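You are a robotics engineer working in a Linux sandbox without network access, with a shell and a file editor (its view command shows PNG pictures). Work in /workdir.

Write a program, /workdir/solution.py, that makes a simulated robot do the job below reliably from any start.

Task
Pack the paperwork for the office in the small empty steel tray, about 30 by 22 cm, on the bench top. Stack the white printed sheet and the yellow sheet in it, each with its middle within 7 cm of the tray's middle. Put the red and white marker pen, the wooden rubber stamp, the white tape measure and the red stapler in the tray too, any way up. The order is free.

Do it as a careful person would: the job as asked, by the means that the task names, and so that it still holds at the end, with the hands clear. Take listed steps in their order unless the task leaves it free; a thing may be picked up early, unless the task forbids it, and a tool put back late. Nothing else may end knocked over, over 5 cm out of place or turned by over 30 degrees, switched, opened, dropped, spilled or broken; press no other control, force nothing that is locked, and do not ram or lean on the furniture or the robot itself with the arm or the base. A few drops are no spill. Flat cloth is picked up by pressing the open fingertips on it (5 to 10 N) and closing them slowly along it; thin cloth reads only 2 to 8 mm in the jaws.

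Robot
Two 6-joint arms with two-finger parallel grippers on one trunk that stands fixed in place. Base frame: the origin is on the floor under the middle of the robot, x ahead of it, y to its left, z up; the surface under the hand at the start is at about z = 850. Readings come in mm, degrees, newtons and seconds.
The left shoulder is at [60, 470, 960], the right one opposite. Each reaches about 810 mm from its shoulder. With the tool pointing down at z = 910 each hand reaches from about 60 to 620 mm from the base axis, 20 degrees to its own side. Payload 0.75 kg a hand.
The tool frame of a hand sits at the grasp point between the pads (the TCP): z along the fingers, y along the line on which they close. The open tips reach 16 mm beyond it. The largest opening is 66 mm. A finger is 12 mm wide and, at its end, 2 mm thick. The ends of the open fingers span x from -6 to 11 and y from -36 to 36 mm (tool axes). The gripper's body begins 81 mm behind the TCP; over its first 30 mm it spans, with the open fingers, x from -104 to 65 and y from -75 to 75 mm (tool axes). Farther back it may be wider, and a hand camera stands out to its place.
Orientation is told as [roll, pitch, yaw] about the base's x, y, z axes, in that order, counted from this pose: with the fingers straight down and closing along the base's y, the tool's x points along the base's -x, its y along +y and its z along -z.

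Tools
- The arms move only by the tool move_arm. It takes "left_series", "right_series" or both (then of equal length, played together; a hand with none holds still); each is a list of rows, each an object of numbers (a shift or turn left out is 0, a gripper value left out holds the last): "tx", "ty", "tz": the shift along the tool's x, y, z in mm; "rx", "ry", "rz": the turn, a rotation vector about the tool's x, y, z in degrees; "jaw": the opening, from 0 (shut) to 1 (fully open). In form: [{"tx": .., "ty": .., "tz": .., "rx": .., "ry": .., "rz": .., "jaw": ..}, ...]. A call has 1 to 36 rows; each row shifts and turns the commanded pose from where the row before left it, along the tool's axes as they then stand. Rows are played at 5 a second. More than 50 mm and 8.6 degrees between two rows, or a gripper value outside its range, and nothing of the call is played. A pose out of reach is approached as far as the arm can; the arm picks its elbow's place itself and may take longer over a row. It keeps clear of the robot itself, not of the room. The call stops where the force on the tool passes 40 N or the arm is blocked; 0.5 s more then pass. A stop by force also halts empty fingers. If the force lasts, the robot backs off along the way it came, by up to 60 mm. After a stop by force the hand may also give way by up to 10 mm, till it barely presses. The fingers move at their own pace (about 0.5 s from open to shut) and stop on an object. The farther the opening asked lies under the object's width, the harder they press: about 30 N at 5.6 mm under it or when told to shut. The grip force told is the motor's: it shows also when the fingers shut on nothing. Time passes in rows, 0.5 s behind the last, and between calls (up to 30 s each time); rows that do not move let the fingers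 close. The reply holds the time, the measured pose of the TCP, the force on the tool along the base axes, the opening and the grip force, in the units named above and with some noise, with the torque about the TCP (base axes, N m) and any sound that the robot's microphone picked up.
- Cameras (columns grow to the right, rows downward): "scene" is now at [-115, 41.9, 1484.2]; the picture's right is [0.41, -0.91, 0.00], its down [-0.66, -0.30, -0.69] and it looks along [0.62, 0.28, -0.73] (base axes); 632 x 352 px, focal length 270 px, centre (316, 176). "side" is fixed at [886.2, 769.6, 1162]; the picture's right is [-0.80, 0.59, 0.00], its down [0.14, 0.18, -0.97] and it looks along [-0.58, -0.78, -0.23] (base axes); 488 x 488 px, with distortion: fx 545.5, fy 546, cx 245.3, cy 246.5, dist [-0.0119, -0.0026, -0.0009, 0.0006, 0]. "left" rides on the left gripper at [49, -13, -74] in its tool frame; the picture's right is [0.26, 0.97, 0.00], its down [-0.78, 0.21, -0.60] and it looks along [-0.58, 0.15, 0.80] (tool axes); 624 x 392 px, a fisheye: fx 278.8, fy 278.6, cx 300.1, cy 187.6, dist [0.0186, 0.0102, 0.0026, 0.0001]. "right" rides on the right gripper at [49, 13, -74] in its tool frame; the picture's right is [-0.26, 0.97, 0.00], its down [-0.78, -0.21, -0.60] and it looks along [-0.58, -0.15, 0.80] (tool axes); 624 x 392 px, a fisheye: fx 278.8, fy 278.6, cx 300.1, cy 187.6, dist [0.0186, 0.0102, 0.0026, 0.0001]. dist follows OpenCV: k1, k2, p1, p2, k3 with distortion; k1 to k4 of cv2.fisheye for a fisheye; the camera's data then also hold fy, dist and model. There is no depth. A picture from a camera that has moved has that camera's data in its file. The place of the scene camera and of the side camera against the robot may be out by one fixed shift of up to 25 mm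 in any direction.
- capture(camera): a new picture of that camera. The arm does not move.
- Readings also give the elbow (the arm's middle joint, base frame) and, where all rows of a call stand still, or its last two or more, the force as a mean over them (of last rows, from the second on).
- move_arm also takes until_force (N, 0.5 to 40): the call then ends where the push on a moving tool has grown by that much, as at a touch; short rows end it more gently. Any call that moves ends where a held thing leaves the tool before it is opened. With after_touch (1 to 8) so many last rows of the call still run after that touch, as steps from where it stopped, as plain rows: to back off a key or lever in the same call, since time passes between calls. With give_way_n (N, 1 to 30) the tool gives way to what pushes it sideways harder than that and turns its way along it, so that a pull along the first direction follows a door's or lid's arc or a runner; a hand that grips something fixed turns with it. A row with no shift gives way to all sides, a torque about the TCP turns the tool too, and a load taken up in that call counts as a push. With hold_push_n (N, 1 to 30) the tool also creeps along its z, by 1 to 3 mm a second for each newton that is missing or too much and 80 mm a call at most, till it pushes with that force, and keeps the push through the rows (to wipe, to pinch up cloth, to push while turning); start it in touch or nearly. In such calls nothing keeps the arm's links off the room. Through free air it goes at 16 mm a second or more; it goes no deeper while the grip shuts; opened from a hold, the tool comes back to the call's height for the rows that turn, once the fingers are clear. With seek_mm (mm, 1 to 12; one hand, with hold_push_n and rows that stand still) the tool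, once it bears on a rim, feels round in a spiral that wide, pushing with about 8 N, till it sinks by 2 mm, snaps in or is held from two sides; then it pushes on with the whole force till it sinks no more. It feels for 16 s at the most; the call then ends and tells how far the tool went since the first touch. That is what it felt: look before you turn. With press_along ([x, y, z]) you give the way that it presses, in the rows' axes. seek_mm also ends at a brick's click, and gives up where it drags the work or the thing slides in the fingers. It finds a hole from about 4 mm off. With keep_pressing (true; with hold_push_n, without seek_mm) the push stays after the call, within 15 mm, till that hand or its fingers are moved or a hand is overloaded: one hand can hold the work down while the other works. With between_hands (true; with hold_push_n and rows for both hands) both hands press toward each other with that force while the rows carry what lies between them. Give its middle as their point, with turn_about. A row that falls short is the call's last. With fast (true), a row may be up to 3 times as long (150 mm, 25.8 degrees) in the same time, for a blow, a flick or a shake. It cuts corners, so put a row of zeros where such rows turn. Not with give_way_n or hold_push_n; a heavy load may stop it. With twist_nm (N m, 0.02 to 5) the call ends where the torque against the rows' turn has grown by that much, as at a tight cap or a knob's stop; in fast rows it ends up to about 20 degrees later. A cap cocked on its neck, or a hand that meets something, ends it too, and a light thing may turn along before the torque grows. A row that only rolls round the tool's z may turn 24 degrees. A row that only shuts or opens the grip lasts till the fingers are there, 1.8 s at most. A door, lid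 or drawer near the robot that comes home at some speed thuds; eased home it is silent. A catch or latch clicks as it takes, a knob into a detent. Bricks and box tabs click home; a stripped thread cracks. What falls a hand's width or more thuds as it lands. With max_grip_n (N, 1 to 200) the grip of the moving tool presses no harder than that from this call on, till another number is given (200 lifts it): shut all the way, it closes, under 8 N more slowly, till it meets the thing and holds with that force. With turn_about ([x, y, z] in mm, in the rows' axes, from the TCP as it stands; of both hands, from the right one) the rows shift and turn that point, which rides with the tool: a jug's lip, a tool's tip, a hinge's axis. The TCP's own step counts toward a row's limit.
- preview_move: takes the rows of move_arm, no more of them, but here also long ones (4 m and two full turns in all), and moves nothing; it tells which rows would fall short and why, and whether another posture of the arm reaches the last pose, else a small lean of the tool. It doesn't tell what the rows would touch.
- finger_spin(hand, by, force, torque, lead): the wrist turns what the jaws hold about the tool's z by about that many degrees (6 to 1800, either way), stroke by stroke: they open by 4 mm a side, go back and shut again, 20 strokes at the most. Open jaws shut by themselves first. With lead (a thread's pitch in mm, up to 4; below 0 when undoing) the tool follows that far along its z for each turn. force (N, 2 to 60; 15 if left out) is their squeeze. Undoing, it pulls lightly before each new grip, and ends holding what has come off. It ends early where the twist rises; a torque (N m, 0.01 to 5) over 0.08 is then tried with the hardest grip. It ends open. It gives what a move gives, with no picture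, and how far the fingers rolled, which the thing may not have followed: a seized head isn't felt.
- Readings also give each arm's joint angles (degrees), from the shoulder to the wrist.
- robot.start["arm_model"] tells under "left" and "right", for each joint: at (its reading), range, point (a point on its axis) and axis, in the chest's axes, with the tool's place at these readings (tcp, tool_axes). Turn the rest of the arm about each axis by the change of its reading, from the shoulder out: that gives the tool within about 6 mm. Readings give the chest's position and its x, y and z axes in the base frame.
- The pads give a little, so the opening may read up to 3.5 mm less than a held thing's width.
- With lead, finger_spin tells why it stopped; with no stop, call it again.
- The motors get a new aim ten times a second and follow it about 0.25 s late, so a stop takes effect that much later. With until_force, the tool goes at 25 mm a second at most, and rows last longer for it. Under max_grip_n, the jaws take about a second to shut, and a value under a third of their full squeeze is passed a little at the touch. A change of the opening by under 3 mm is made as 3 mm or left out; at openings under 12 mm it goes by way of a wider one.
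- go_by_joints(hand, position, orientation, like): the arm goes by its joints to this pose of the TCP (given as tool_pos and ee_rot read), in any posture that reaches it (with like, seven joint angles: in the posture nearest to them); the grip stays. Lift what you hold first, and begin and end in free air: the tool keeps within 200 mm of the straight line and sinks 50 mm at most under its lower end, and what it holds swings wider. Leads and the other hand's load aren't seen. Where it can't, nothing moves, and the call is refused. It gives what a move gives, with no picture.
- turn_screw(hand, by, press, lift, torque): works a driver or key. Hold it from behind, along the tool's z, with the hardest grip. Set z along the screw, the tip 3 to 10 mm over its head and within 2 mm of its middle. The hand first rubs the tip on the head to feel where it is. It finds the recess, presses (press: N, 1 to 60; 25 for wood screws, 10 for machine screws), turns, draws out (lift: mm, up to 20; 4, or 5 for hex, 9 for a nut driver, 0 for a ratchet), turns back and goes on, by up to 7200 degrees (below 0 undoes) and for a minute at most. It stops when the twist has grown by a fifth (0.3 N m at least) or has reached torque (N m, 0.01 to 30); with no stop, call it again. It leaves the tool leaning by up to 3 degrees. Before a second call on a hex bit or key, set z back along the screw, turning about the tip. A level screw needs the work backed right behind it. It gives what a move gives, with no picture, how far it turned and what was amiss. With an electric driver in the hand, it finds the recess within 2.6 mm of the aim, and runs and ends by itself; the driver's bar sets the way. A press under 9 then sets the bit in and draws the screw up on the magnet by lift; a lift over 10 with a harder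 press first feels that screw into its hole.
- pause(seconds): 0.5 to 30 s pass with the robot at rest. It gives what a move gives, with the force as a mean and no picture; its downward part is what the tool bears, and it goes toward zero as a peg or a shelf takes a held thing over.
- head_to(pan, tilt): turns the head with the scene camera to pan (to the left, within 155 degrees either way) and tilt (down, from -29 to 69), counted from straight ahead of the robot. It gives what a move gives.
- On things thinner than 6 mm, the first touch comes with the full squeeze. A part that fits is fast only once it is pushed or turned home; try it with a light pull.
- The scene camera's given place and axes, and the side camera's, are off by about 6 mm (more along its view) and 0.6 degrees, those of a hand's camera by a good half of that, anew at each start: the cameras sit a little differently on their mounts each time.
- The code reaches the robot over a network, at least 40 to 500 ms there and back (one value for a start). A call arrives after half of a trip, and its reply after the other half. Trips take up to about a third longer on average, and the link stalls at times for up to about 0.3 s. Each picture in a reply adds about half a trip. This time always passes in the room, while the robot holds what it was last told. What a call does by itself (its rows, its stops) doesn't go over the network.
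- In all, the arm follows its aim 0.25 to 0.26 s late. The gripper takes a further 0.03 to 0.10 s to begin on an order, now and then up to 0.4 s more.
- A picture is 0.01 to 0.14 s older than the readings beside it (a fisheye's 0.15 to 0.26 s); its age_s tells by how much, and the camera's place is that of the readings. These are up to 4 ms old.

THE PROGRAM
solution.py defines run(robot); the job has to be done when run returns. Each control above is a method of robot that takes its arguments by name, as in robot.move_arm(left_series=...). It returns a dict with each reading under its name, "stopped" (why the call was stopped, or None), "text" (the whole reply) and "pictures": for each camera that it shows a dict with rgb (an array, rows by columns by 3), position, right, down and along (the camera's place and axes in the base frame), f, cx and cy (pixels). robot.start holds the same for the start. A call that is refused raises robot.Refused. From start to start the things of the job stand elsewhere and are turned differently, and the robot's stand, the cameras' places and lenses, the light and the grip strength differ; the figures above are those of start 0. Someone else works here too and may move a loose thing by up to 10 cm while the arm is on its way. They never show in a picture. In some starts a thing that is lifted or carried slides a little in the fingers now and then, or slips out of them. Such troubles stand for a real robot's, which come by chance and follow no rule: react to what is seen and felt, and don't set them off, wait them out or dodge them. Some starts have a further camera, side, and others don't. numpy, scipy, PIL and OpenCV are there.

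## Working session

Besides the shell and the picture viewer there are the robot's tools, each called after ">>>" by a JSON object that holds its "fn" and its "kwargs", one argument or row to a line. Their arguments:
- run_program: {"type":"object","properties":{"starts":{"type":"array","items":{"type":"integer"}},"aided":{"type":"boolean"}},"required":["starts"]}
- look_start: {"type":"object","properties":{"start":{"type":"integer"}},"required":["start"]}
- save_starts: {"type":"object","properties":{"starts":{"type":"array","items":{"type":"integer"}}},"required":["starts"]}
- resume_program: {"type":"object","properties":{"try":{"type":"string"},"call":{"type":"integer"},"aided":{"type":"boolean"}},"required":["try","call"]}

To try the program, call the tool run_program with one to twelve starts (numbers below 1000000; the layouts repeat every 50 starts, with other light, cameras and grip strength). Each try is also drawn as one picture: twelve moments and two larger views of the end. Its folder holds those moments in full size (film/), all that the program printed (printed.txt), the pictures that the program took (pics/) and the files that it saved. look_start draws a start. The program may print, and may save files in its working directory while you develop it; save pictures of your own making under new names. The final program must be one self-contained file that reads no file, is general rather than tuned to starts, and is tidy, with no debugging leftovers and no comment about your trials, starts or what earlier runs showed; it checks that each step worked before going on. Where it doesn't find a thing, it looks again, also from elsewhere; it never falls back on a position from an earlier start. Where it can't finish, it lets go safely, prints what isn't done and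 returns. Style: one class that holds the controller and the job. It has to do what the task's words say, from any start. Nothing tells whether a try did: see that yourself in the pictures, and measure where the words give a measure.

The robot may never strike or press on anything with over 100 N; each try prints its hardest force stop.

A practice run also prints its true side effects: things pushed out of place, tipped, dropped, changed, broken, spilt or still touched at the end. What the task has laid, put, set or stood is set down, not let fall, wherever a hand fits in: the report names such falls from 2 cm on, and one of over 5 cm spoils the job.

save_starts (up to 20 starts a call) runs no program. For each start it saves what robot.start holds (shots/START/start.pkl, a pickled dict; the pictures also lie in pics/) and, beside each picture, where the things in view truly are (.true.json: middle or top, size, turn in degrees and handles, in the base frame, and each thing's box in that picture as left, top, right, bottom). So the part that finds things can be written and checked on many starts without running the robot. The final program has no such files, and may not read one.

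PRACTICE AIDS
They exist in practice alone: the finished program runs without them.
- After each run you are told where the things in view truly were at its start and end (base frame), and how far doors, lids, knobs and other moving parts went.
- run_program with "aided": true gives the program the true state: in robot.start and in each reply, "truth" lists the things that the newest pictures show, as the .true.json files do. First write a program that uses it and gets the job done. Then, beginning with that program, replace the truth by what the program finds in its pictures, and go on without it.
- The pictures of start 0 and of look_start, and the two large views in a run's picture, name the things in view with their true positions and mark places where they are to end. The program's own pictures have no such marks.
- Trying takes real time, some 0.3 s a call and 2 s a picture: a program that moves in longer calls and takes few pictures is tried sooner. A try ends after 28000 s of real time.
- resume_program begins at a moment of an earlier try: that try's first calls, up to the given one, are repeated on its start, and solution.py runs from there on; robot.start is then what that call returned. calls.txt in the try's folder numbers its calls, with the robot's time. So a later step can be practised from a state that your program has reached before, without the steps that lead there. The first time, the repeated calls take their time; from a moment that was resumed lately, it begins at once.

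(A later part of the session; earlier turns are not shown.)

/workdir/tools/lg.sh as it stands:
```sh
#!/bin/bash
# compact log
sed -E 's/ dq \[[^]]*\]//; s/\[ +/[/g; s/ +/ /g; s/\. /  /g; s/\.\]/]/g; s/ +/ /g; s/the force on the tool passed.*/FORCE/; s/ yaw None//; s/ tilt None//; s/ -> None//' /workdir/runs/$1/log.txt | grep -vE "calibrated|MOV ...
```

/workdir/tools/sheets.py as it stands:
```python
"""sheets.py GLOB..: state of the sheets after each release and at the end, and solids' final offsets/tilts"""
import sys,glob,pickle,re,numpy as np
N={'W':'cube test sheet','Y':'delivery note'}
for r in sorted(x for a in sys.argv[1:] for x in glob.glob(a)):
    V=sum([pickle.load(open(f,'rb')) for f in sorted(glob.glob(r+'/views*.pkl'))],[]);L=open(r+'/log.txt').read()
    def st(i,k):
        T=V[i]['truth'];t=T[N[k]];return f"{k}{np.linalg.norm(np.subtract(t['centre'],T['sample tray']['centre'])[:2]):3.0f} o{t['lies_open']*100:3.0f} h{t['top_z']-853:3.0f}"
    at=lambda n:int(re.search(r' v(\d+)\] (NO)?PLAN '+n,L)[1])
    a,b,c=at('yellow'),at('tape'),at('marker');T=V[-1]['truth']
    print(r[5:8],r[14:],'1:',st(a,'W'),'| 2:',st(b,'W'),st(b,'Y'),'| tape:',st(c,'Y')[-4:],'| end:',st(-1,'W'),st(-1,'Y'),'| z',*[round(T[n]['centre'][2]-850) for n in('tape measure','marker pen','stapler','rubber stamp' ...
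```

```bash
cd /workdir && cat src/00_head.py src/50_plan.py
```

```text
"""Packs two sheets, a marker, a stamp, a tape measure and a stapler into the steel tray.

Lengths are in mm, angles in degrees and places in the robot's base frame, unless noted.
"""
from contextlib import suppress
from functools import lru_cache
from itertools import combinations, product
from types import SimpleNamespace

import cv2
import numpy as np
from scipy import ndimage
from scipy.spatial.transform import Rotation

BENCH, UP = 850.0, np.array([0.0, 0.0, 1.0])
HANDS = ("left", "right")

# The arms. Joints: waist, shoulder, elbow, forearm roll, wrist pitch, wrist roll.
SIDE = {"left": -1, "right": 1}
SHOULDER = {hand: np.array([60.0, -470.0 * SIDE[hand], 960.0]) for hand in HANDS}
UPPER_ARM, FOREARM, HAND_LENGTH, ARM_BEND = 305.85, 300.0, 199.75, 11.23
JOINT_LOW = np.array([-60, -60, 22, -150, 10, -171])
JOINT_HIGH = np.array([100, 67, 165, 150, 120, 171])
JOINT_SPARE = 2.8
JOINT_FRICTION = np.array([0.1, 0.85, 0.7, 0.1, 0.5, 0.3])
JOINT_STIFFNESS = np.array([4600.0, 4000.0])  # N mm per degree, shoulder and elbow
FULL_OPENING = 66.0
FINGER = np.array([(x, y, z) for xs, thickness, z in (((-3, 8), 3, 16), ((-36, 29), 24, -48), ((-36, 29), 24, -58))
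                   for x in xs for y in (0, thickness)], float)
PARKED = np.array([-8.0, -12.0, 96.0, 0.0, 96.0, 0.0])
SURVEY = np.array([
    [0, -12, 88, 0, 108, 0], [20, 0, 100, -20, 58, 30], [58, 5, 72, -8, 104, 10], [50, 10, 84, 22, 66, -110],
    [32, 18, 60, -18, 94, -85], [28, 32, 50, 15, 112, -10], [52, 20, 60, 18, 94, 85], [8, 12, 66, 15, 96, 95],
    [-18, 28, 48, 0, 70, 168], [-2, 38, 42, -8, 50, 165], [12, 26, 50, 12, 76, 150], [22, 38, 42, 8, 50, 160],
    [32, 26, 50, -10, 72, 168], [44, 36, 44, 10, 56, 155]], float)
# The rest of the hand, as balls in the tool's axes: rail, camera, bracket and wrist.
BODY = np.array([(x, y, -84, 13) for x in (-14, 14) for y in range(-66, 67, 22)]
                + [(x, y, -74, 11) for x in (40, 56) for y in (-13, 13)]
                + [(x, y, z, 15) for x, z in ((-92, -103), (-68, -113), (-92, -122)) for y in (-24, 0, 24)]
                + [(0, 0, z, 40) for z in (-130, -165, -200)], float)
PAD = np.array([2.5, 0.0, 5.0])
TRAVEL_HEIGHT, HOVER = BENCH + 150, 70.0
AMPLE_GAP, LEAST_GAP = 38.0, 18.0  # between a carried thing and what it passes
EASY_REACH, FULL_REACH = 575.0, 594.0  # from shoulder to wrist
SHEET_HOVER, SHEET_CREASE, SHEET_LEEWAY = 155.0, 14.0, 62.0
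SHEET_PRESS = 12.0  # N
ATTEMPTS, NEARBY = 8, 170.0

# Calibration: how far joint offsets and camera mounts are expected to be out, for hand cameras and the head's.
OFFSET_SPREAD = {True: [1, 0.3, 0.4, 4, 2, 2, 3, 3, 3, 0.3, 0.3, 0.3], False: [1] * 6 + [15, 15, 15, 0.7, 0.7, 0.7]}
SLACK_SPREAD = [0.6, 0.6, 0.6, 0.08, 0.08, 0.08]
PIXEL_SHIFT = 0.5

# The map of the bench.
CELL, MAP_ORIGIN, MAP_SHAPE = 2.0, np.array([150.0, -650.0]), (376, 651)
LAYER, LAYERS = 5.0, 30

# The things, built of parts: colour, the axes in which the part is round, its middle, its half sizes, its pitch.
TRAY_HALF, TRAY_FLOOR = np.array([150.0, 110.0]), 3.0
PARTS = {
    "tray": [("edge", "", (149, 0, 44), (2.5, 102, 1), 0), ("edge", "", (-149, 0, 44), (2.5, 102, 1), 0),
             ("edge", "", (0, 109, 44), (142, 2.5, 1), 0), ("edge", "", (0, -109, 44), (142, 2.5, 1), 0)],
    "sheet": [("white", "", (0, 0, 0), (105, 74, 0), 0)],
    "print": [("ink", "", (0, 0, 10), (88, 60, 0), 0)],
    "dye": [("yellow", "", (0, 0, 15), (98, 72, 0), 0)],
    "stapler": [("red", "", (0, 0, 46), (68, 15.5, 8), 7), ("dark", "", (0, 0, 5), (74, 18, 5), 0)],
    "tape measure": [("dark", "xz", (0, 0, 32), (35, 15, 33), 0), ("dark", "", (0, 0, 15), (35, 15, 16), 0),
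                     ("white", "xz", (0, 17, 31), (28, 1, 28), 0), ("white", "xz", (0, -17, 31), (28, 1, 28), 0),
                     ("white", "xyz", (23, 0, 59), (10, 8, 4), 40), ("dark", "", (0, -18.5, 31), (19, 0, 13), 0)],
    "stamp": [("wood", "", (0, 0, 10), (30, 15, 10), 0), ("wood", "xy", (0, 0, 36), (8, 8, 16), 0),
              ("wood", "xyz", (0, 0, 61), (15.5, 15.5, 17), 0)],
    "marker": [("red", "yz", (44, 0, 9), (23.5, 9, 9), 0), ("red", "yz", (-64, 0, 9), (3.5, 8, 8), 0),
               ("white", "yz", (-21, 0, 9), (39.5, 8, 8), 0)]}
SHEETS = ("white sheet", "yellow sheet")
SOLIDS = ("tape measure", "marker", "stapler", "stamp")
ITEMS = SHEETS + SOLIDS
# The ways a thing can lie, as roll and pitch.
ATTITUDES = {kind: [(0, 0)] for kind in PARTS} | {
    "stamp": [(0, 0), (90, 0)], "stapler": [(0, 0), (90, 0), (-90, 0)], "tape measure": [(0, 0), (90, 0)]}
GOOD_MATCH = {"tray": 0.38, "sheet": 0.5, "print": 0.3, "dye": 0.62,
              "marker": 0.55, "stamp": 0.55, "stapler": 0.5, "tape measure": 0.45}
YELLOW_TINT = 0.2
GUESSES = dict.fromkeys(PARTS, 1) | {"marker": 6, "stamp": 6, "stapler": 3, "tape measure": 25}
# Where a thing can be gripped: point, the axis along which the fingers close (None for any), width, penalty.
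GRIPS = {
    "sheet": [((x, y, 0), 0, 6, 2 * abs(x) ** 0.5 + (y / 14) ** 2)  # the longer of unequal halves sags and tucks under
              for x, y in [*product((0, -15, 15, -30, 30), (0, -15, 15)), (0, -45), (0, 45), (-65, 0), (65, 0)]],
    "marker": [((x, 0, 9), 1, 17, abs(x) / 12) for x in (0, -15, 15, -35, 35)],
    "stamp": [((0, 0, 60), None, 31, 0)],
    "stapler": [((x, 0, 41 - x / 8), 1, 33, ((x - 5) / 22) ** 2) for x in (5, -15, 25, -40, 50)]
    + [((25, 0, 26), 2, 52, 0)],
    "tape measure": [((0, 0, 42), 1, 34, 0), ((0, 0, 53), 1, 34, 1), ((-16, 0, 48), 1, 34, 2), ((16, 0, 48), 1, 34, 2),
                     ((0, 0, 51), 0, FULL_OPENING, 10)]}


class Packer:
    """The controller and the job."""

    def __init__(self, robot):
        self.robot = robot
        self.reply = robot.start
        self.offsets = {camera: np.zeros(12) for camera in HANDS + ("scene",)}
        self.aim = {hand: self.read_pose(hand) for hand in HANDS}
        self.goal = {hand: self.joints(hand) for hand in HANDS}
        self.lead, self.trim = ({hand: np.zeros(6) for hand in HANDS} for _ in range(2))
        self.things, self.ground, self.front = {}, np.zeros(MAP_SHAPE), np.inf
        self.mount = {}
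        for hand in HANDS:
            place, axes = self.read_pose(hand)
            picture = robot.start["pictures"][hand]
            self.mount[hand] = (axes.T @ (picture["position"] - place), axes.T @ self.picture_axes(picture))

    # ------------------------------------------------------------------ planning

    def tray_margin(self, points):
        """How far points lie inside the tray's walls; negative outside."""
        tray = self.things["tray"]
        return (TRAY_HALF - abs((points[..., :2] - tray.spot) @ tray.axes[:2, :2])).min(-1)

    @staticmethod
    def raised(hand, places, axes, rise, limit=FULL_REACH):
        """Where the tool comes from or goes to: above these places, in the plane of its pads, and within reach."""
        way = UP - axes[..., 2:, 1] * axes[..., 1]
        low = places - axes[..., 2] * HAND_LENGTH - SHOULDER[hand]
        high = low + rise * way / way[..., 2:]
        limit = np.maximum(np.linalg.norm(low, axis=-1, keepdims=True) + rise / 100, limit)
        share = np.sqrt(limit ** 2 - high[..., 2:] ** 2) / np.linalg.norm(high[..., :2], axis=-1, keepdims=True)
        return places + high - low - high * (1, 1, 0) * np.maximum(1 - share, 0)

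    def strain(self, hand, places, axes, hover):
        """A penalty for poses near the arm's limits; infinite where the pose or the way to it is out of reach."""
        joints, reached = self.inverse(hand, np.stack([places, self.raised(hand, places, axes, hover)]), axes)
        read = joints - self.offsets[hand][:6]
        spare = np.minimum(read - JOINT_LOW, JOINT_HIGH - read).min((0, -1))
        penalty = (np.maximum(46 - joints[0, ..., 2], 0) / 8) ** 2 + np.maximum(6 - spare, 0) / 2
        return np.where(reached.all(0), penalty, np.inf)

    def crowding(self, hand, field, places, axes, balls, wanted):
        """A penalty for coming nearer to obstacles than wanted, at these poses or on the way to them."""
        way = [self.raised(hand, places, axes, rise) for rise in (0, 20, 45)]
        gap = np.min([self.clearance(field, stage, axes, balls) for stage in way], 0)
        return 4 * (1 - np.clip(gap / wanted, 0, 1)) ** 2 + 3 * np.maximum(4 - gap, 0)

    def grasps(self, hand, thing, field, others):
        """The better ways for a hand to take a thing."""
        flexible = thing.kind in ("stapler", "tape measure") and thing.attitude == (0, 0)
        flat = thing.kind == "sheet"
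        leans = np.array(list(product(range(-60, 61, 5), range(-40, 41, 8) if flexible else [0],
                                      [0] if flat else (0, -10, 10, -20, 20))))
        turns = self.turn("z", leans[:, 2]) @ self.turn("x", leans[:, 1]) @ self.turn("y", 180 + leans[:, 0])
        hover = SHEET_HOVER if flat else HOVER
        awkward = (leans[:, 0] / (20 if flat else 30)) ** 2 + abs(leans) @ (0, 0.2, 0.14 if flexible else 0.5)
        floor = BENCH + TRAY_FLOOR * (self.tray_margin(thing.spot) > 0) + (1 if flat else 3)
        options = []
        for point, closing, width, penalty in GRIPS[thing.kind]:
            if closing is None:
                headings = np.arange(0, 360, 15)
            elif abs(thing.axes[2, closing]) < 0.3:
                headings = np.degrees(np.arctan2(*thing.axes[1::-1, closing])) + np.array([90, -90])
            else:
                continue
            axes = (self.turn("z", headings)[:, None] @ turns).reshape(-1, 3, 3)
            places = thing.place + thing.axes @ point - axes @ PAD
            opening = min(width + 30, FULL_OPENING)
            balls = self.hand_balls(opening)
            places[:, 2] = np.maximum(places[:, 2], floor - (axes[:, 2] @ balls[balls[:, 3] == 0, :3].T).min(1))
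            costs = penalty + np.tile(awkward, len(headings)) + self.strain(hand, places, axes, hover)
            if width == FULL_OPENING:
                costs[axes[..., 2] @ thing.axes[:, 2] > -0.3] = np.inf
            keep = np.flatnonzero(np.isfinite(costs))
            costs[keep] += (self.crowding(hand, field, places[keep], axes[keep], balls, 9)
                            + self.crowding(hand, others, places[keep], axes[keep], balls, 20))
            options += [SimpleNamespace(hand=hand, place=places[n], axes=axes[n], width=width, opening=opening,
                                        flat=flat, hover=hover, cost=costs[n], lean=leans[n % len(leans)])
                        for n in keep]
        options.sort(key=lambda grasp: grasp.cost)
        return [grasp for pitch in set(leans[:, 0]) for grasp in [g for g in options if g.lean[0] == pitch][:3]]

    def resting_places(self, thing, in_tray):
        """Spots, turns about the vertical and penalties for setting a thing down in the tray or else beside it."""
        tray = self.things["tray"]
        if in_tray:
            step = 8 if thing.kind == "sheet" else 14
            spots = tray.spot + step * np.array(list(product(range(-9, 10), range(-6, 7)))) @ tray.axes[:2, :2].T
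        else:
            spots = np.array(list(product(self.front + np.arange(10, 280, 18), tray.spot[1] - np.arange(130, 400, 18))))
        yaws = np.add.outer((0, 180), range(-12, 13, 4)).ravel() if thing.kind == "sheet" else np.arange(0, 360, 15)
        turns = np.tile(tray.yaw + yaws - thing.yaw, len(spots))
        spots = spots.repeat(len(yaws), 0)
        rim = cv2.convexHull(np.float32(self.surface(thing)[:, :2] - thing.spot))[:, 0]
        rims = spots[:, None] + rim @ self.turn("z", -turns)[:, :2, :2]
        reach = spots - SHOULDER["left"][:2]
        distance, from_middle = np.linalg.norm([reach, spots - tray.spot], axis=2)
        if in_tray:
            keep = self.tray_margin(rims).min(1) > 10
            if thing.kind == "sheet":
                costs = (from_middle / 30) ** 2
            else:
                costs = (900 - np.linalg.norm(spots - SHOULDER["right"][:2], axis=1)) / 250
                costs += abs(self.tray_margin(spots) - 75) / 40
            if thing.kind in ("marker", "stamp"):
                # Light things roll or topple off the crease that pinching leaves across the middle of a sheet.
                costs += np.clip(100 - abs((spots - tray.spot) @ tray.axes[:2, 0]), 0, 60) / 20
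        else:
            keep = (rims[..., 0].min(1) > self.front - 15) & (from_middle < self.apart(thing, tray) - 30)
            across = np.sin(np.radians(thing.yaw + turns) - np.arctan2(reach[:, 1], reach[:, 0]))
            costs = 7 + np.maximum(distance - 550, 0) / 40 * (1 + 2 * across ** 2)
        return spots[keep], turns[keep], costs[keep]

    def route(self, plan):
        """A low but free way from the grasp to the release that keeps the thing level, as joint angles, or None."""
        hand, ends = plan.hand, ((plan.place, plan.axes), (plan.end_place, plan.end_axes))
        rolls = [self.inverse(hand, *end)[0] @ (1, 0, 0, 0, 0, -1) * SIDE[hand] for end in ends]
        turn = plan.turn + 360 * round((rolls[1] - rolls[0] - plan.turn) / 360)
        best, best_gap = None, LEAST_GAP
        for rise in [SHEET_HOVER] if plan.flat else range(46, 131, 14):
            start, end = (self.raised(hand, place, axes, rise, limit) - axes[:, 2] * HAND_LENGTH
                          for (place, axes), limit in zip(ends, (EASY_REACH, FULL_REACH)))
            shares = np.r_[0, self.ease(np.linalg.norm(end - start) / 22 + abs(turn) / 8)]
            axes = self.turn("z", shares * turn) @ plan.axes
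            places = start + shares[:, None] * (end - start) + axes[..., 2] * HAND_LENGTH
            joints, reached = self.inverse(hand, places, axes)
            if reached.all() and abs(np.diff(joints, axis=0)).max() < 40:
                gap = self.clearance(plan.field, places, axes, plan.balls).min()
                if gap > AMPLE_GAP:
                    return joints
                if gap > best_gap:
                    best, best_gap = joints, gap + 3
        return best

    def plan_for(self, name, grasps):
        """The best way to bring a thing by one of these grasps into the tray, or else nearer to it; or None."""
        thing, field = self.things[name], self.distances(without=name)
        resting = {in_tray: self.resting_places(thing, in_tray) for in_tray in (True, False)}
        best, bound = None, 60
        for grasp, in_tray in product(sorted(grasps, key=lambda grasp: grasp.cost), resting):
            hand, (spots, turns, costs) = grasp.hand, resting[in_tray]
            spins, foot = self.turn("z", turns), np.r_[thing.spot, BENCH]
            places = np.insert(spots, 2, BENCH + TRAY_FLOOR * in_tray, axis=1) + spins @ (grasp.place - foot)
            axes = spins @ grasp.axes
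            roll = self.inverse(hand, places, axes)[0][:, 5] - self.inverse(hand, grasp.place, grasp.axes)[0][5]
            costs = costs + grasp.cost + self.strain(hand, places, axes, grasp.hover) + abs(roll) / 150
            keep = np.flatnonzero(costs < bound)
            load = np.insert((self.surface(thing, 22) - grasp.place) @ grasp.axes, 3, 0, axis=1)
            balls = np.r_[self.hand_balls(grasp.width + 18), load]
            costs[keep] += self.crowding(hand, field, places[keep], axes[keep], balls, 20)
            for n in keep[np.argsort(costs[keep])[:12]]:
                if costs[n] >= bound:
                    break
                plan = SimpleNamespace(**dict(
                    vars(grasp), end_place=places[n], end_axes=axes[n], end_spot=spots[n], end_yaw=thing.yaw + turns[n],
                    turn=turns[n], in_tray=in_tray, field=field, balls=balls, name=name))
                plan.route = self.route(plan)
                if plan.route is not None:
                    best, bound = plan, costs[n]
        return best

    def plan(self, name, tried):
        """The best plan for a thing among all grasps, with those like the ones tried counting as worse."""
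        fields = self.distances(), self.distances(without=name)
        grasps = [grasp for hand in HANDS for grasp in self.grasps(hand, self.things[name], *fields)]
        for grasp, (hand, place, axes) in product(grasps, tried):
            if grasp.hand == hand and np.linalg.norm(grasp.place - place) < 20:
                grasp.cost += max(1.5 - np.linalg.norm(self.untwist(axes.T @ grasp.axes)) / 20, 0)
        return self.plan_for(name, grasps)
```

```bash
cd /workdir && tools/lg.sh 041_start106 170 | head -150
```

```text
[63 86s v28] spot tray True [384 148] yaw 0 att 0 score 0.55 | truth d [-6 -2] z 872.0 yaw 0.0 tilt 0
[63 86s v28] spot white sheet True [353 -93] yaw 85 att 0 score 0.87 | truth d [-7 -3] z 850.0 open 1.0 top 851.0
[63 86s v28] spot yellow sheet True [354 388] yaw 97 att 0 score 0.87 | truth d [-6 -2] z 850.0 open 1.0 top 851.0
[63 86s v28] spot tape measure True [572 368] yaw 62 att 0 score 0.60 | truth d [-5 -2] z 883.0 yaw 62.0 tilt 1
[63 86s v28] spot marker True [518 -265] yaw 330 att 0 score 0.87 | truth d [-6 -2] z 859.0 yaw -30.0 tilt 0
[63 86s v28] spot stapler True [522 -130] yaw 181 att 0 score 0.82 | truth d [-8 -2] z 866.0 yaw -179.0 tilt 0
[63 86s v28] spot stamp True [288 -240] yaw 133 att 0 score 0.85 | truth d [-7 -2] z 889.0 yaw -48.0 tilt 0
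[63 86s v28] tint sheet 0.87 0.05
[63 86s v28] tint sheet 0.87 0.84
[63 86s v28] PLAN white sheet left [30 0 0] 3.46 True [376 148] 87 2s
[68 129s v29] confirm white sheet True [354 -93] yaw 86 att 0 score 0.90 | truth d [-6 -3] z 850.0 open 1.0 top 851.0 shift [1.5 0 ] [0 0]
[70 133s v29] down True left at [349.1 -89.1 866.2] err [-0.8 3.6 -0.2] [0.5 0.1 0.1] F [1.9, -7.6, 6.5] w 36.1 0.0
 !! call 72 move_arm {'stopped': 'stopped in row 8 (left hand): the held thing left the tool; the commanded pose is now the measured one'}
[75 141s v29] held True left at [349.6 -87.3 873.1] err [0.7 1.4 7.6] [-0.4 -0.1 0.2] F [-1.5, 2.3, -7.9] w 1.5 33.2
[76 144s v29] lifted True left at [335 -47.7 1029.2] err [0 0 0] [0 0 0] F [-0.3, 2.6, -8.8] w 1.5 33.0
[80 154s v30] down True left at [374.4 143 882.1] err [-1 -0.4 -1.2] [-0.3 -0.3 0.3] F [2.2, -4.5, 5.9] w 1.5 33.0
[84 161s v31] tint print 0.77 0.06
[84 161s v31] spot white sheet True [367 165] yaw 172 att 0 score 0.00 | truth d [-14 16] z 858.0 open 0.9 top 879.0
[84 161s v31] PLAN yellow sheet left [0 0 0] 0.0 True [384 148] -93 2s
[88 169s v32] confirm yellow sheet True [354 390] yaw 97 att 0 score 0.88 | truth d [-6 -0] z 850.0 open 1.0 top 851.0 shift [0 1.5] [0 2]
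[90 174s v32] down True left at [357 390.3 868.4] err [0.5 0.5 1.4] [-0.1 -0.2 -0 ] F [2.3, -2.8, 12.9] w 36.1 0.3
[93 184s v32] held True left at [359.3 390.2 870.2] err [3 0.4 3.4] [-0.2 -0.6 0.3] F [-2.6, 1.0, -8.6] w 1.5 17.9
[94 187s v32] lifted True left at [356.4 388.5 1024.4] err [0 0 0] [0 0 0] F [1.2, -0.2, -9.2] w 1.5 17.9
[98 197s v33] down True left at [384 144.7 883.5] err [-0.2 -0.8 -0.5] [-0.1 -0 0 ] F [1.7, -3.1, 6.2] w 1.5 17.4
 >> call 99 MOVED cube test sheet [375.0, 146.0, 858.0] -> [346.0, 144.0, 857.0]
[102 204s v34] tint print 0.57 0.99
[102 204s v34] tint dye 0.8 0.98
[102 204s v34] spot yellow sheet True [362 136] yaw 14 att 0 score 0.00 | truth d [-4 -13] z 869.0 open 0.9 top 896.0
[102 204s v34] PLAN tape measure left [5 0 0] 2.19 True [454 176] -32 3s
[106 212s v35] confirm tape measure True [572 368] yaw 62 att 0 score 0.70 | truth d [-5 -2] z 883.0 yaw 62.0 tilt 1 shift [0 0] [0 0]
[108 216s v35] down True left at [563.7 353.1 904.5] err [0.9 1.6 0.8] [0 -0.2 0.2] F [5.0, -0.5, 5.3] w 66.1 0.1
[111 218s v36] held True left at [562.7 352 902.6] err [-0 0.5 -1.2] [-0 0 0.1] F [-11.7, 2.8, 2.2] w 31.5 32.4
[112 221s v36] lifted True left at [562.6 351 1003.5] err [0 0 0] [0 0 0] F [-13.0, 3.5, -12.8] w 31.5 32.6
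[116 229s v37] down True left at [437.3 166.4 909 ] err [-0.2 -0.3 2.2] [-0.1 -0.5 0.1] F [6.2, -6.3, 10.5] w 31.5 32.2
[120 234s v38] confirm tape measure True [451 172] yaw 30 att 0 score 0.64 | truth d [-7 -2] z 888.0 yaw 31.0 tilt 1 shift [-3 -4.5] [-2 -4]
[120 234s v38] PLAN marker right [25 0 0] 0.69 True [286 134] -45 2s
[125 247s v39] confirm marker True [520 -265] yaw 330 att 0 score 0.83 | truth d [-4 -2] z 859.0 yaw -30.0 tilt 0 shift [1.5 0 ] [2 0]
[127 250s v39] down True right at [524.7 -267.3 873.9] err [1.5 -0.1 5.2] [-0.1 -1.1 0.3] F [7.0, 2.0, 5.8] w 47.1 0.1
[130 253s v40] held True right at [523.5 -268.1 868.6] err [0.2 -1 -0.1] [0.2 -0.4 0.2] F [2.2, -0.1, 5.1] w 15.6 32.9
[131 255s v40] lifted True right at [510.2 -271.6 958.6] err [0 0 0] [0 0 0] F [-3.2, -1.4, -9.2] w 15.6 32.8
[133 262s v41] check tray False [386 148] yaw 359 att 0 score 0.31 | truth d [-4 -2] z 872.0 yaw 0.0 tilt 0 shift [1.5 0 ] [-28 -12]
 >> call 136 MOVED cube test sheet [344.0, 145.0, 857.0] -> [333.0, 140.0, 859.0]
 >> call 136 MOVED delivery note [366.0, 149.0, 868.0] -> [354.0, 143.0, 860.0]
[136 266s v42] down True right at [289.7 132 874.8] err [2.5 2.3 3.1] [0.9 -0.2 -0.3] F [14.1, 27.0, 11.0] w 15.6 33.2
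 >> call 137 MOVED cube test sheet [333.0, 140.0, 859.0] -> [320.0, 133.0, 861.0]
 >> call 137 MOVED delivery note [354.0, 143.0, 860.0] -> [339.0, 137.0, 859.0]
[140 270s v43] confirm marker True [284 136] yaw 282 att 0 score 0.69 | truth d [-4 0] z 863.0 yaw -78.0 tilt 44 shift [-1.5 1.5] [-2 0]
[140 270s v43] PLAN stapler right [-30 0 0] 1.0 True [356 134] 74 3s
[146 284s v44] confirm stapler True [519 -130] yaw 181 att 0 score 0.80 | truth d [-11 -2] z 866.0 yaw -179.0 tilt 0 shift [-3 0] [-8 0]
[148 287s v44] down True right at [513.2 -129.9 897.5] err [-0.5 0.1 1.6] [0.3 -0.2 -0 ] F [4.3, 3.4, 4.8] w 63.1 0.0
[151 290s v45] held True right at [513.2 -130 896.6] err [-0.4 0.1 0.6] [0.2 -0.4 -0.2] F [0.9, 0.0, 4.7] w 35.0 32.2
[152 292s v45] lifted True right at [514.2 -129.3 989.6] err [0 0 0] [0 0 0] F [-1.9, -1.7, -11.8] w 35.0 32.4
 >> call 156 MOVED marker pen [286.0, 134.0, 863.0] -> [288.0, 141.0, 864.0] yaw -78.0 -> -82.0 tilt 46
[156 301s v46] down True right at [356.3 132.1 907.1] err [1.7 3.3 8.1] [1.1 -0.6 0 ] F [7.7, 13.9, 8.8] w 35.0 32.7
[160 306s v47] check tray False [388 152] yaw 2 att 0 score 0.40 | truth d [-2 2] z 872.0 yaw 0.0 tilt 0 shift [4.5 4.5] [-52 6]
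[161 306s v48] confirm stapler True [360 142] yaw 253 att 0 score 0.71 | truth d [-4 -4] z 871.0 yaw -105.0 tilt 3 shift [4.5 7.5] [8 12]
[161 306s v48] PLAN stamp right [-40 0 0] 1.78 True [482 92] 47 4s
 !! call 162 move_arm {'stopped': 'stopped in row 3 (right hand): FORCE
[166 317s v49] confirm stamp True [290 -238] yaw 123 att 0 score 0.84 | truth d [-6 -0] z 889.0 yaw -48.0 tilt 0 shift [1.5 1.5] [2 2]
[168 321s v49] down True right at [288.7 -234.3 917.3] err [0.5 3.9 1.9] [0.6 0.1 0.6] F [0.2, 1.9, 7.0] w 61.2 0.1
[171 323s v50] held True right at [288.6 -233.8 916.1] err [0.3 4.5 0.7] [0.8 -0 0.5] F [0.1, -0.8, 4.8] w 29.6 32.2
[172 326s v50] lifted True right at [288.1 -237.9 1008.9] err [0 0 0] [0 0 0] F [0.3, 0.2, -10.2] w 29.6 31.9
[176 335s v51] down True right at [482.8 92.7 920.7] err [1.6 1.6 2.2] [0.6 -0.5 0.2] F [17.3, 25.2, 7.5] w 29.3 31.3
[180 339s v52] confirm stamp False [492 100] yaw 177 att 0 score 0.70 | truth d [6 4] z 893.0 yaw 8.0 tilt 0 shift [10.5 7.5] [12 8]
 !! call 181 move_arm {'stopped': 'stopped in row 4 (right hand): FORCE
[188 358s v55] spot stamp True [481 92] yaw 8 att 0 score 0.84 | truth d [-6 -3] z 893.0 yaw 8.0 tilt 0
```

```bash
cd /workdir && cat src/10_motion.py; cat exp/x7.py; ls exp
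```

```text
    # ------------------------------------------------------------------ kinematics

    @staticmethod
    def turn(axis, degrees):
        """Rotation matrices about x, y or z, for one angle or an array of them."""
        angle = np.radians(degrees)
        k = "xyz".index(axis)
        i, j = (k + 1) % 3, (k + 2) % 3
        matrix = np.zeros(np.shape(angle) + (3, 3))
        matrix[..., k, k] = 1
        matrix[..., i, i] = matrix[..., j, j] = np.cos(angle)
        matrix[..., j, i] = np.sin(angle)
        matrix[..., i, j] = -np.sin(angle)
        return matrix

    @staticmethod
    def twist(vector):
        return Rotation.from_rotvec(vector, degrees=True).as_matrix()

    @staticmethod
    def untwist(matrix):
        return Rotation.from_matrix(matrix).as_rotvec(degrees=True)

    def forward(self, hand, joints):
        """The tool's place and axes at these joint angles."""
        q, side = np.moveaxis(np.asarray(joints, float), -1, 0), SIDE[hand]
        waist = self.turn("z", side * q[0])
        upper = waist @ self.turn("y", q[1] + ARM_BEND)
        lower = waist @ self.turn("y", q[1] + q[2])
        axes = lower @ self.turn("z", side * q[3]) @ self.turn("y", q[4]) @ self.turn("z", side * q[5])
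        place = SHOULDER[hand] + upper[..., 2] * UPPER_ARM + lower[..., 2] * FOREARM + axes[..., 2] * HAND_LENGTH
        return place, axes

    def inverse(self, hand, place, axes):
        """Joint angles for tool poses, and whether each pose is within reach."""
        side = SIDE[hand]
        x, y, z = np.moveaxis(place - axes[..., 2] * HAND_LENGTH - SHOULDER[hand], -1, 0)
        cosine = (x * x + y * y + z * z - UPPER_ARM ** 2 - FOREARM ** 2) / (2 * UPPER_ARM * FOREARM)
        bend = np.arccos(np.clip(cosine, -1, 1))
        lean = np.arctan2(np.hypot(x, y), z) - np.arctan2(FOREARM * np.sin(bend), UPPER_ARM + FOREARM * np.cos(bend))
        waist, lean, bend = np.degrees([np.arctan2(y, x), lean, bend])
        wrist = np.swapaxes(self.turn("z", waist) @ self.turn("y", lean + bend), -1, -2) @ axes
        joints = np.stack([
            side * waist, lean - ARM_BEND, bend + ARM_BEND,
            side * np.degrees(np.arctan2(wrist[..., 1, 2], wrist[..., 0, 2])),
            np.degrees(np.arccos(np.clip(wrist[..., 2, 2], -1, 1))),
            side * np.degrees(np.arctan2(wrist[..., 2, 1], -wrist[..., 2, 0]))], -1)
        read = joints - self.offsets[hand][:6]
        return joints, ((read >= JOINT_LOW) & (read <= JOINT_HIGH)).all(-1)

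    # ------------------------------------------------------------------ readings

    def read_pose(self, hand):
        """The tool's pose as the motors tell it."""
        turned = Rotation.from_euler("xyz", self.reply[hand + "_ee_rot"], degrees=True).as_matrix()
        return np.array(self.reply[hand + "_tool_pos"], float), turned @ self.turn("y", 180)

    def read_joints(self, hand):
        return np.delete(np.array(self.reply[hand + "_joint angles"], float), 2)

    def joints(self, hand):
        return self.read_joints(hand) + self.offsets[hand][:6]

    def pose(self, hand):
        """The tool's pose, corrected by the calibration."""
        return self.forward(hand, self.joints(hand))

    def opening(self, hand):
        return self.reply[hand + "_width"]

    # ------------------------------------------------------------------ motion

    def went_through(self, hand):
        """Whether the last call ran to its end; after a stop, moves count from where the arm is."""
        if self.reply["stopped"]:
            self.aim[hand], self.goal[hand], self.lead[hand] = self.read_pose(hand), self.joints(hand), np.zeros(6)
        return not self.reply["stopped"]

    def play(self, hand, rows):
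        """Plays rows; False if the robot refused or stopped them."""
        for first in range(0, len(rows), 36):
            try:
                self.reply = self.robot.move_arm(**{hand + "_series": rows[first:first + 36]})
            except self.robot.Refused:
                self.reply = dict(self.reply, stopped="refused")
            if not self.went_through(hand):
                return False
        return True

    def anchor(self, hand):
        """In free air: states the aim absolutely, as rows that fall short leave the robot counting from elsewhere."""
        place, axes = self.aim[hand]
        angles = Rotation.from_matrix(axes @ self.turn("y", 180)).as_euler("xyz", degrees=True)
        with suppress(self.robot.Refused):
            self.reply = self.robot.go_by_joints(hand=hand, position=place.tolist(), orientation=angles.tolist(),
                                                 like=list(self.reply[hand + "_joint angles"]))
            self.went_through(hand)

    def take_up_lag(self, hand):
        """In free air: counts from where the arm really is, so that the next move makes up for its lag."""
        self.trim[hand] += self.goal[hand] - self.joints(hand)
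        self.goal[hand] = self.joints(hand)

    def follow(self, hand, path):
        """Moves through a list of joint angles, aiming ahead of each joint by what its friction holds back."""
        rows = []
        for joints in path:
            self.lead[hand] = np.clip(self.lead[hand] + (joints - self.goal[hand]) / 0.3, -1, 1)
            self.goal[hand] = joints
            ahead = self.lead[hand] * JOINT_FRICTION + self.trim[hand]
            aim = np.clip(joints - self.offsets[hand][:6] + ahead, JOINT_LOW - JOINT_SPARE, JOINT_HIGH + JOINT_SPARE)
            place, axes = self.forward(hand, aim)
            last_place, last_axes = self.aim[hand]
            swing = self.untwist(last_axes.T @ axes)
            parts = int(max(np.linalg.norm(place - last_place) / 49, np.linalg.norm(swing) / 8.5)) + 1
            for part in range(parts):
                shift = (last_axes @ self.twist(swing * part / parts)).T @ (place - last_place)
                rows.append(dict(zip(("tx", "ty", "tz", "rx", "ry", "rz"), (np.r_[shift, swing] / parts).tolist())))
            self.aim[hand] = place, axes
        return self.play(hand, rows)

    @staticmethod
    def ease(steps):
        """Shares of a way that takes so many steps at full speed, with a gentle start and end."""
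        count = int(np.ceil(steps)) + 2
        speed = np.minimum(np.minimum(np.arange(1, count + 1), np.arange(count, 0, -1) - 0.5), 3)
        return np.cumsum(speed) / speed.sum()

    def even_path(self, hand, stations):
        """A path through a list of joint angles along which the tool moves at an even pace."""
        corners = [self.goal[hand], *stations]
        path = np.concatenate([np.linspace(a, b, 6) for a, b in zip(corners, corners[1:])])
        places, axes = self.forward(hand, path)
        turns = np.linalg.norm(self.untwist(np.swapaxes(axes[:-1], 1, 2) @ axes[1:]), axis=1)
        steps = np.r_[0, np.cumsum(np.maximum(np.linalg.norm(np.diff(places, axis=0), axis=1) / 40, turns / 7.8))]
        moments = self.ease(steps[-1]) * steps[-1]
        return np.array([np.interp(moments, steps, angles) for angles in path.T]).T

    def hop(self, hand, joints):
        """Goes to these joint angles first up and then down.

        Where shoulder and elbow of a stretched arm turn opposite ways, their friction reads as a large force.
        """
        top = joints.copy()
        top[1:3] = np.minimum(self.goal[hand], joints)[1:3] - 2
        for way, station in ((-1, top), (1, joints)):
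            self.lead[hand][1:3] = way
            if not self.follow(hand, self.even_path(hand, [station])):
                return False
        return True

    def pass_along(self, hand, path):
        """Follows a path through free air, hopping on after a stop unless the arm is blocked or its load is gone."""
        moving, opening = True, self.opening(hand)
        for _ in range(6):
            if moving and self.follow(hand, path):
                return True
            if "blocked" in self.reply["stopped"] or self.opening(hand) < opening / 2:
                break
            if moving:
                path = path[min(abs(path - self.goal[hand]).sum(1).argmin() + 3, len(path) - 1):]
            moving = self.hop(hand, path[0])
        return False

    def lifted(self, hand, joints):
        """These joint angles with the shoulder raised until the whole hand is at travelling height."""
        tries = joints - np.outer(np.arange(0, 40, 0.5), np.eye(6)[1])
        places, axes = self.forward(hand, tries)
        balls = self.hand_balls(FULL_OPENING)
        return tries[np.argmax((places[:, 2:] + axes[:, 2] @ balls[:, :3].T - balls[:, 3]).min(1) > TRAVEL_HEIGHT)]

    def travel(self, hand, joints):
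        """Goes up, over and down to these joint angles, with the other arm out of the way."""
        other = HANDS[hand == "left"]
        if abs(self.goal[other] - PARKED).max() > 10 and joints is not PARKED:
            self.travel(other, PARKED)
        self.trim[hand] = np.zeros(6)
        if self.goal[hand][2] < min(42, joints[2] - 8):
            self.hop(hand, self.goal[hand] + (50 - self.goal[hand][2]) * np.array([0, -0.7, 1, 0, -0.3, 0]))
        stations = [self.lifted(hand, station) for station in np.linspace(self.goal[hand], joints, 9)]
        return self.pass_along(hand, self.even_path(hand, stations + [joints]))

    def line_to(self, hand, place, axes, step):
        """Moves the tool along a straight line, as far as it reaches."""
        start, start_axes = self.forward(hand, self.goal[hand])
        swing = self.untwist(start_axes.T @ axes)
        shares = self.ease(max(np.linalg.norm(place - start) / step, np.linalg.norm(swing) / 6))[:, None]
        path, reached = self.inverse(hand, start + shares * (place - start), start_axes @ self.twist(shares * swing))
        path = path[np.logical_and.accumulate(reached)]
        return len(path) > 0 and self.follow(hand, path) and reached.all()

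    def set_opening(self, hand, opening, step=FULL_OPENING):
        """Moves the fingers, by no less than the step in each row."""
        rows = max(int(abs(opening - self.opening(hand)) / step), 1)
        openings = np.linspace(self.opening(hand), opening, rows + 1)[1:]
        return self.play(hand, [{"jaw": float(np.clip(o / FULL_OPENING, 0, 1))} for o in openings])

    def press(self, hand, force):
        """Bears down with shoulder and elbow alone, so that the wrist keeps both fingertips level."""
        joints = self.goal[hand].copy()
        reach = np.linalg.norm((self.forward(hand, joints)[0] - SHOULDER[hand])[:2])
        levers = np.array([reach, reach - UPPER_ARM * np.sin(np.radians(joints[1] + ARM_BEND))])
        joints[1:3] += force * levers / JOINT_STIFFNESS
        self.lead[hand] *= [0, 1, 1, 0, 0, 0]
        return self.follow(hand, np.linspace(self.goal[hand], joints, 4)[1:])

def experiment(d):
    d.pack('marker')
    print(d.packed('marker'))
dry4.txt
faults.py
relA.py
relB.py
src_036
x2.py
x3.py
x4.py
x5.py
x6.py
x7.py
```

```bash
cd /workdir && cat src/55_track.py src/90_run.py; cat tools/job.py | head -120; cat tools/mkres.py | head -50
```

```text
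    # ------------------------------------------------------------------ keeping track of things

    @staticmethod
    def apart(first, second):
        return np.linalg.norm(first.spot - second.spot)

    def note_shift(self, name, shift):
        thing = self.things[name]
        self.things[name] = self.lay(thing.kind, thing.attitude, thing.spot + shift, thing.yaw)

    def packed(self, name):
        if name not in self.things or "tray" not in self.things:
            return False
        thing = self.things[name]
        if name in SHEETS:
            return self.apart(thing, self.things["tray"]) < SHEET_LEEWAY
        astride = thing.radius > 60 and self.tray_margin(self.surface(thing)).min() < -16
        return self.tray_margin(thing.spot) > 0 and not astride

    def spot_in(self, name, views, near=(0, 0), reach=np.inf):
        """Looks for a thing in these views, within reach of a spot; notes a good match and returns the best."""
        def allowed(spots):
            return (np.linalg.norm(spots - near, axis=-1) < reach) & (spots[..., 0] > 200) & (spots[..., 0] < 860)

        def on_bare_bench(spots):
            taken = [self.things[other].spot for other in ("tray",) + SHEETS if other in self.things]
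            return np.all([allowed(spots)] + [np.linalg.norm(spots - spot, axis=-1) > 150 for spot in taken], 0)

        self.things.pop(name, None)
        match = self.find("sheet", views, on_bare_bench) if name in SHEETS else self.find(name, views, allowed)
        if self.good(match):
            self.things[name] = match
        elif name in SHEETS and "tray" in self.things:
            # Paper hardly stands out from the steel, but its print or its dye does.
            for kind in ("print", "dye"):
                mark = self.find(kind, views, lambda spots: allowed(spots) & (self.tray_margin(spots) > -60))
                if self.good(mark) and SHEETS[int(self.tint(mark, views) > YELLOW_TINT)] == name:
                    self.things[name] = self.lay("sheet", mark.attitude, mark.spot, mark.yaw)
        return match

    def seek_widely(self, name, views):
        """Looks for a thing all over the bench, and takes a closer look at a doubtful match."""
        match = self.spot_in(name, views)
        if match and name not in self.things:
            self.spot_in(name, self.look_around(match.spot), match.spot, NEARBY)

    def seek(self, name, near):
        """Finds a thing anew: first around a spot, then all over the bench."""
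        self.spot_in(name, self.look_around(near), near, NEARBY)
        if name not in self.things:
            self.seek_widely(name, self.survey())

    def confirm(self, name, view):
        """Whether a view shows the thing where it is thought to be; if so, its place is corrected."""
        thing = self.things[name]
        close = self.fit(thing, [view], np.degrees(np.arange(-6, 7, 2) / thing.radius), 16, 1.5, leash=50)
        loose = self.fit(thing, [view], [0], 70, 2.0, leash=500)
        if not self.good(close, 0.8) or self.apart(close, thing) > 12 or self.apart(loose, thing) > 28:
            return False
        self.things[name] = close
        return True

    def off_centre(self, thing, view):
        """By how much a gripped thing with red parts lies along its length from where it should."""
        red, errors = self.colours(view)["red"] > 100, []
        for shift, yaw in product(range(-70, 71, 10), (0, -8, 8)):
            drawing, axes = np.zeros_like(view.clear), self.turn("z", yaw) @ thing.axes
            for colour, points in self.shape(thing.kind, 10):
                if colour == "red":
                    pixels = self.project(view, thing.place + (points + (shift, 0, 0)) @ axes.T)
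                    cv2.fillConvexPoly(drawing, cv2.convexHull(np.int32(pixels)), 1)
            error = 500 + np.count_nonzero((drawing != red) * view.clear)
            errors.append((error * (1 + (shift / 50) ** 2), abs(shift)))
        return min(errors)[1]

    def tray_moved(self, view):
        """Whether the tray has been moved; if so, notes the new place of it and of what it holds."""
        old = self.things["tray"]
        in_place = self.confirm("tray", view)
        self.things["tray"] = old
        if in_place:
            return False
        views = [view, self.look("scene")]
        new = self.refine(self.fit(old, views, range(-24, 25, 2), 111, 3.0), views)
        if not self.good(new, 0.8) or new.score < self.refine(old, views).score + 0.1:
            return False
        for name in filter(self.packed, ITEMS):
            self.note_shift(name, new.spot - old.spot)
        self.things["tray"] = new
        return True

    def take_stock(self):
        """Surveys the bench, calibrates, finds the tray and what is not in it yet, and maps all else."""
        views = self.survey()
        if not self.calibrate(views):
            return
        wanted = [name for name in ITEMS if not self.packed(name)]
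        self.things = {name: self.things[name] for name in ITEMS if name not in wanted}
        for name in ["tray"] + wanted:
            self.seek_widely(name, views)
        found = [self.things[name] for name in wanted if name in self.things]
        sheets = [thing for thing in found if thing.kind == "sheet"]
        if len(sheets) == len(SHEETS):
            self.things.update(zip(SHEETS, sorted(sheets, key=lambda sheet: self.tint(sheet, views))))
        if found and "tray" in self.things:
            self.front = min(self.front, *(self.surface(thing)[:, 0].min() for thing in found))
            self.ground = self.map_ground(views)



def run(robot):
    Packer(robot).do_job()
def experiment(d):
    d.do_job()
"""mkres.py RUN -> tools/res.py: literal with the world of that run, for resume_program"""
import sys,pickle,zlib,base64
d=pickle.load(open(f'/workdir/runs/{sys.argv[1]}/data.pkl','rb'))
w=dict(d['world'],mount=d['mount'])
if len(sys.argv)>2: w['things']=[t for n,t in d['history'] if n<=int(sys.argv[2])][-1]
open('/workdir/tools/res.py','w').write(f'''
import zlib,base64
RES=pickle.loads(zlib.decompress(base64.b64decode({base64.b64encode(zlib.compress(pickle.dumps(w)))!r})))
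def run(robot):
    robot.start.setdefault('pictures',{{}})
    for h in HANDS: robot.start['pictures'].setdefault(h,dict(position=np.zeros(3),right=[1,0,0],down=[0,1,0],along=[0,0,1]))
    d=Dev(robot);vars(d).update(RES);d.snapshot()
    for h in HANDS: d.goal[h]=d.joints(h)
    try: experiment(d)
    finally: d.dump()
''')
```

```bash
cd /workdir && cat exp/relA.py exp/relB.py exp/x6.py; cat tools/build.sh; wc tools/dev.py; cat tools/dev.py | cut -c1-200
```

```text
def let_go(self, plan):
    hand = plan.hand
    if plan.flat and self.holds(plan):
        place, axes = self.forward(hand, self.goal[hand])
        self.line_to(hand, place + 6 * UP, axes, 4)
        self.set_opening(hand, 44, step=5.5)
        self.state(hand, 'released')
    else:
        self.set_opening(hand, max(plan.width, self.opening(hand)) + 18, step=5.5)
    place, axes = self.pose(hand)
    self.line_to(hand, self.raised(hand, place, axes, plan.hover), axes, 14)
    self.set_opening(hand, FULL_OPENING)
Packer.let_go = let_go
def experiment(d):
    d.do_job()

SHEET_SPREAD = 30.0
def experiment(d):
    d.do_job()
def experiment(d):
    print([(n,d.packed(n)) for n in ITEMS], d.tray_margin(d.surface(d.things['marker'])).min())
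    for n in SOLIDS: d.pack(n)
    print([(n,d.packed(n)) for n in ITEMS])
#!/bin/bash
# build.sh [experiment.py]   (no argument: final build)
cd /workdir
cat src/[0-8]*.py > core.py
if [ -z "$1" ]; then cat src/*.py > solution.py; else cat core.py tools/devtail.py $1 > solution.py; fi
python3 -c "import ast;ast.parse(open('solution.py').read())"
awk 'length>120{print FILENAME":"FNR" too long"}' src/*.py
python3 tools/lint.pywc: tools/dev.py: No such file or directory
cat: tools/dev.py: No such file or directory
```

```bash
cd /workdir && python3 tools/sheets.py 'runs/038*' ; python3 tools/sheets.py 'runs/040*'; python3 tools/sheets2.py 'runs/038*'; python3 tools/sheets2.py 'runs/040*'; cat tools/sheets2.py; ls runs/041_start106
```

```text
038 110 1: W 20 o 92 h 22 | 2: W 22 o 93 h 22 Y  4 o 91 h 28 | tape: h 28 | end: W 21 o 97 h 23 Y  4 o 97 h 23 | z 38 14 24 43
038 116 1: W 20 o 98 h 26 | 2: W 21 o 97 h 27 Y  2 o 90 h 34 | tape: h 36 | end: W 13 o100 h 14 Y  5 o 91 h 45 | z 38 12 22 44
038 126 1: W 12 o 88 h 37 | 2: W 14 o 90 h 34 Y  6 o 88 h 48 | tape: h 58 | end: W 18 o 94 h 37 Y  6 o 86 h 32 | z 38 13 26 44
038 127 1: W 16 o 90 h 31 | 2: W 20 o 89 h 32 Y 18 o 89 h 45 | tape: h 49 | end: W 17 o 89 h 28 Y 17 o 84 h 42 | z 38 12 22 43
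038 130 1: W 10 o 97 h 18 | 2: W  9 o 97 h 17 Y  2 o 90 h 32 | tape: h 31 | end: W 13 o100 h 17 Y  2 o 87 h 46 | z 38 12 23 22
038 80 1: W 17 o 96 h 25 | 2: W 17 o 97 h 21 Y  1 o 90 h 32 | tape: h 32 | end: W 27 o100 h 23 Y 13 o 92 h 36 | z 16 12 21 44
040 100 1: W  2 o 88 h 52 | 2: W 25 o 91 h 27 Y 19 o 90 h 40 | tape: h 54 | end: W 27 o 97 h 25 Y 28 o 88 h 41 | z 38 13 22 43
040 101 1: W  0 o 89 h 30 | 2: W 29 o 93 h 21 Y 22 o 90 h 37 | tape: h 38 | end: W 18 o 96 h 24 Y 15 o 85 h 41 | z 38 13 21 44
040 102 1: W  1 o 93 h 21 | 2: W 26 o 94 h 17 Y 20 o 90 h 35 | tape: h 34 | end: W 21 o 96 h 18 Y 17 o 88 h 34 | z 38 13 21 43
040 103 1: W  7 o 90 h 27 | 2: W 38 o 94 h 21 Y 25 o 90 h 34 | tape: h 32 | end: W 43 o 98 h 13 Y 25 o 89 h 19 | z 38 12 25 43
040 104 1: W 12 o 91 h 24 | 2: W 41 o 92 h 22 Y 24 o 89 h 41 | tape: h 39 | end: W 44 o 96 h 28 Y 23 o 87 h 44 | z 38 12 23 43
040 105 1: W 19 o 96 h 30 | 2: W 19 o 99 h 25 Y  4 o 91 h 35 | tape: h 33 | end: W 20 o100 h  6 Y  1 o 95 h 21 | z 38 13 23 43
038 110 tray [440 150] left [-45 0 0] W( -6,-19) o 92 h 22 | left [0 0 0] W( -5,-21) o 93 h 22 Y( -2,  3) o 91 h 28
038 116 tray [440 150] left [-45 0 0] W(  9,-18) o 98 h 26 | left [0 0 0] W( 11,-18) o 97 h 27 Y(  1, -2) o 90 h 34
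038 126 tray [390 150] left [35 0 0] W(  6, 10) o 88 h 37 | left [0 0 0] W(  6, 13) o 90 h 34 Y(  6,  0) o 88 h 48
038 127 tray [440 100] right [30 0 0] W( -1,-16) o 90 h 31 | left [0 0 0] W( 14,-14) o 89 h 32 Y( 18,  2) o 89 h 45
038 130 tray [440 150] left [-45 0 0] W(  0,-10) o 97 h 18 | left [0 0 0] W( -1, -9) o 97 h 17 Y(  1,  2) o 90 h 32
038 80 tray [440 150] left [-45 0 0] W(  7,-15) o 96 h 25 | left [0 0 0] W(  7,-15) o 97 h 21 Y( -1, -1) o 90 h 32
040 100 tray [390 200] left [-10 0 0] W(  2, -1) o 88 h 52 | left [0 0 0] W( 25,  3) o 91 h 27 Y( 19,  0) o 90 h 40
040 101 tray [390 200] left [10 0 0] W(  0,  0) o 89 h 30 | left [0 0 0] W( 29,  3) o 93 h 21 Y( 22,  1) o 90 h 37
040 102 tray [390 200] left [15 0 0] W(  1, -1) o 93 h 21 | left [0 0 0] W( 26,  3) o 94 h 17 Y( 20,  3) o 90 h 35
040 103 tray [390 150] left [30 0 0] W( -7,  2) o 90 h 27 | left [0 0 0] W(-38, -2) o 94 h 21 Y(-25,  0) o 90 h 34
040 104 tray [390 100] right [25 0 0] W(-10, -6) o 91 h 24 | left [0 0 0] W(-40,-10) o 92 h 22 Y(-24, -4) o 89 h 41
040 105 tray [440 150] left [-45 0 0] W(  9,-17) o 96 h 30 | left [0 0 0] W(  6,-18) o 99 h 25 Y(  3,  2) o 91 h 35
import sys,glob,pickle,re,numpy as np
N={'W':'cube test sheet','Y':'delivery note'}
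for r in sorted(x for a in sys.argv[1:] for x in glob.glob(a)):
    try:
        V=sum([pickle.load(open(f,'rb')) for f in sorted(glob.glob(r+'/views*.pkl'))],[]);L=open(r+'/log.txt').read()
        def st(i,k):
            T=V[i]['truth'];t=T[N[k]];d=np.subtract(t['centre'],T['sample tray']['centre'])[:2]
            return f"{k}({d[0]:3.0f},{d[1]:3.0f}) o{t['lies_open']*100:3.0f} h{t['top_z']-853:3.0f}"
        at=lambda n:int(re.search(r' v(\d+)\] (NO)?PLAN '+n,L)[1])
        pl=lambda n:re.sub(r' +',' ',re.search(r'PLAN '+n+r' sheet (\w+ \[[^]]*\])',L)[1])
        a,b=at('yellow'),at('tape')
        T=V[a]['truth']['sample tray']
        print(r[5:8],r[14:],'tray',np.round(T['centre'][:2]).astype(int),pl('white'),st(a,'W'),'|',pl('yellow'),st(b,'W'),st(b,'Y'))
    except Exception as e: print(r,'x',type(e).__name__)
calls.txt
data.pkl
film
film.png
log.txt
pics
printed.txt
solution.py
views0.pkl
views1.pkl
```

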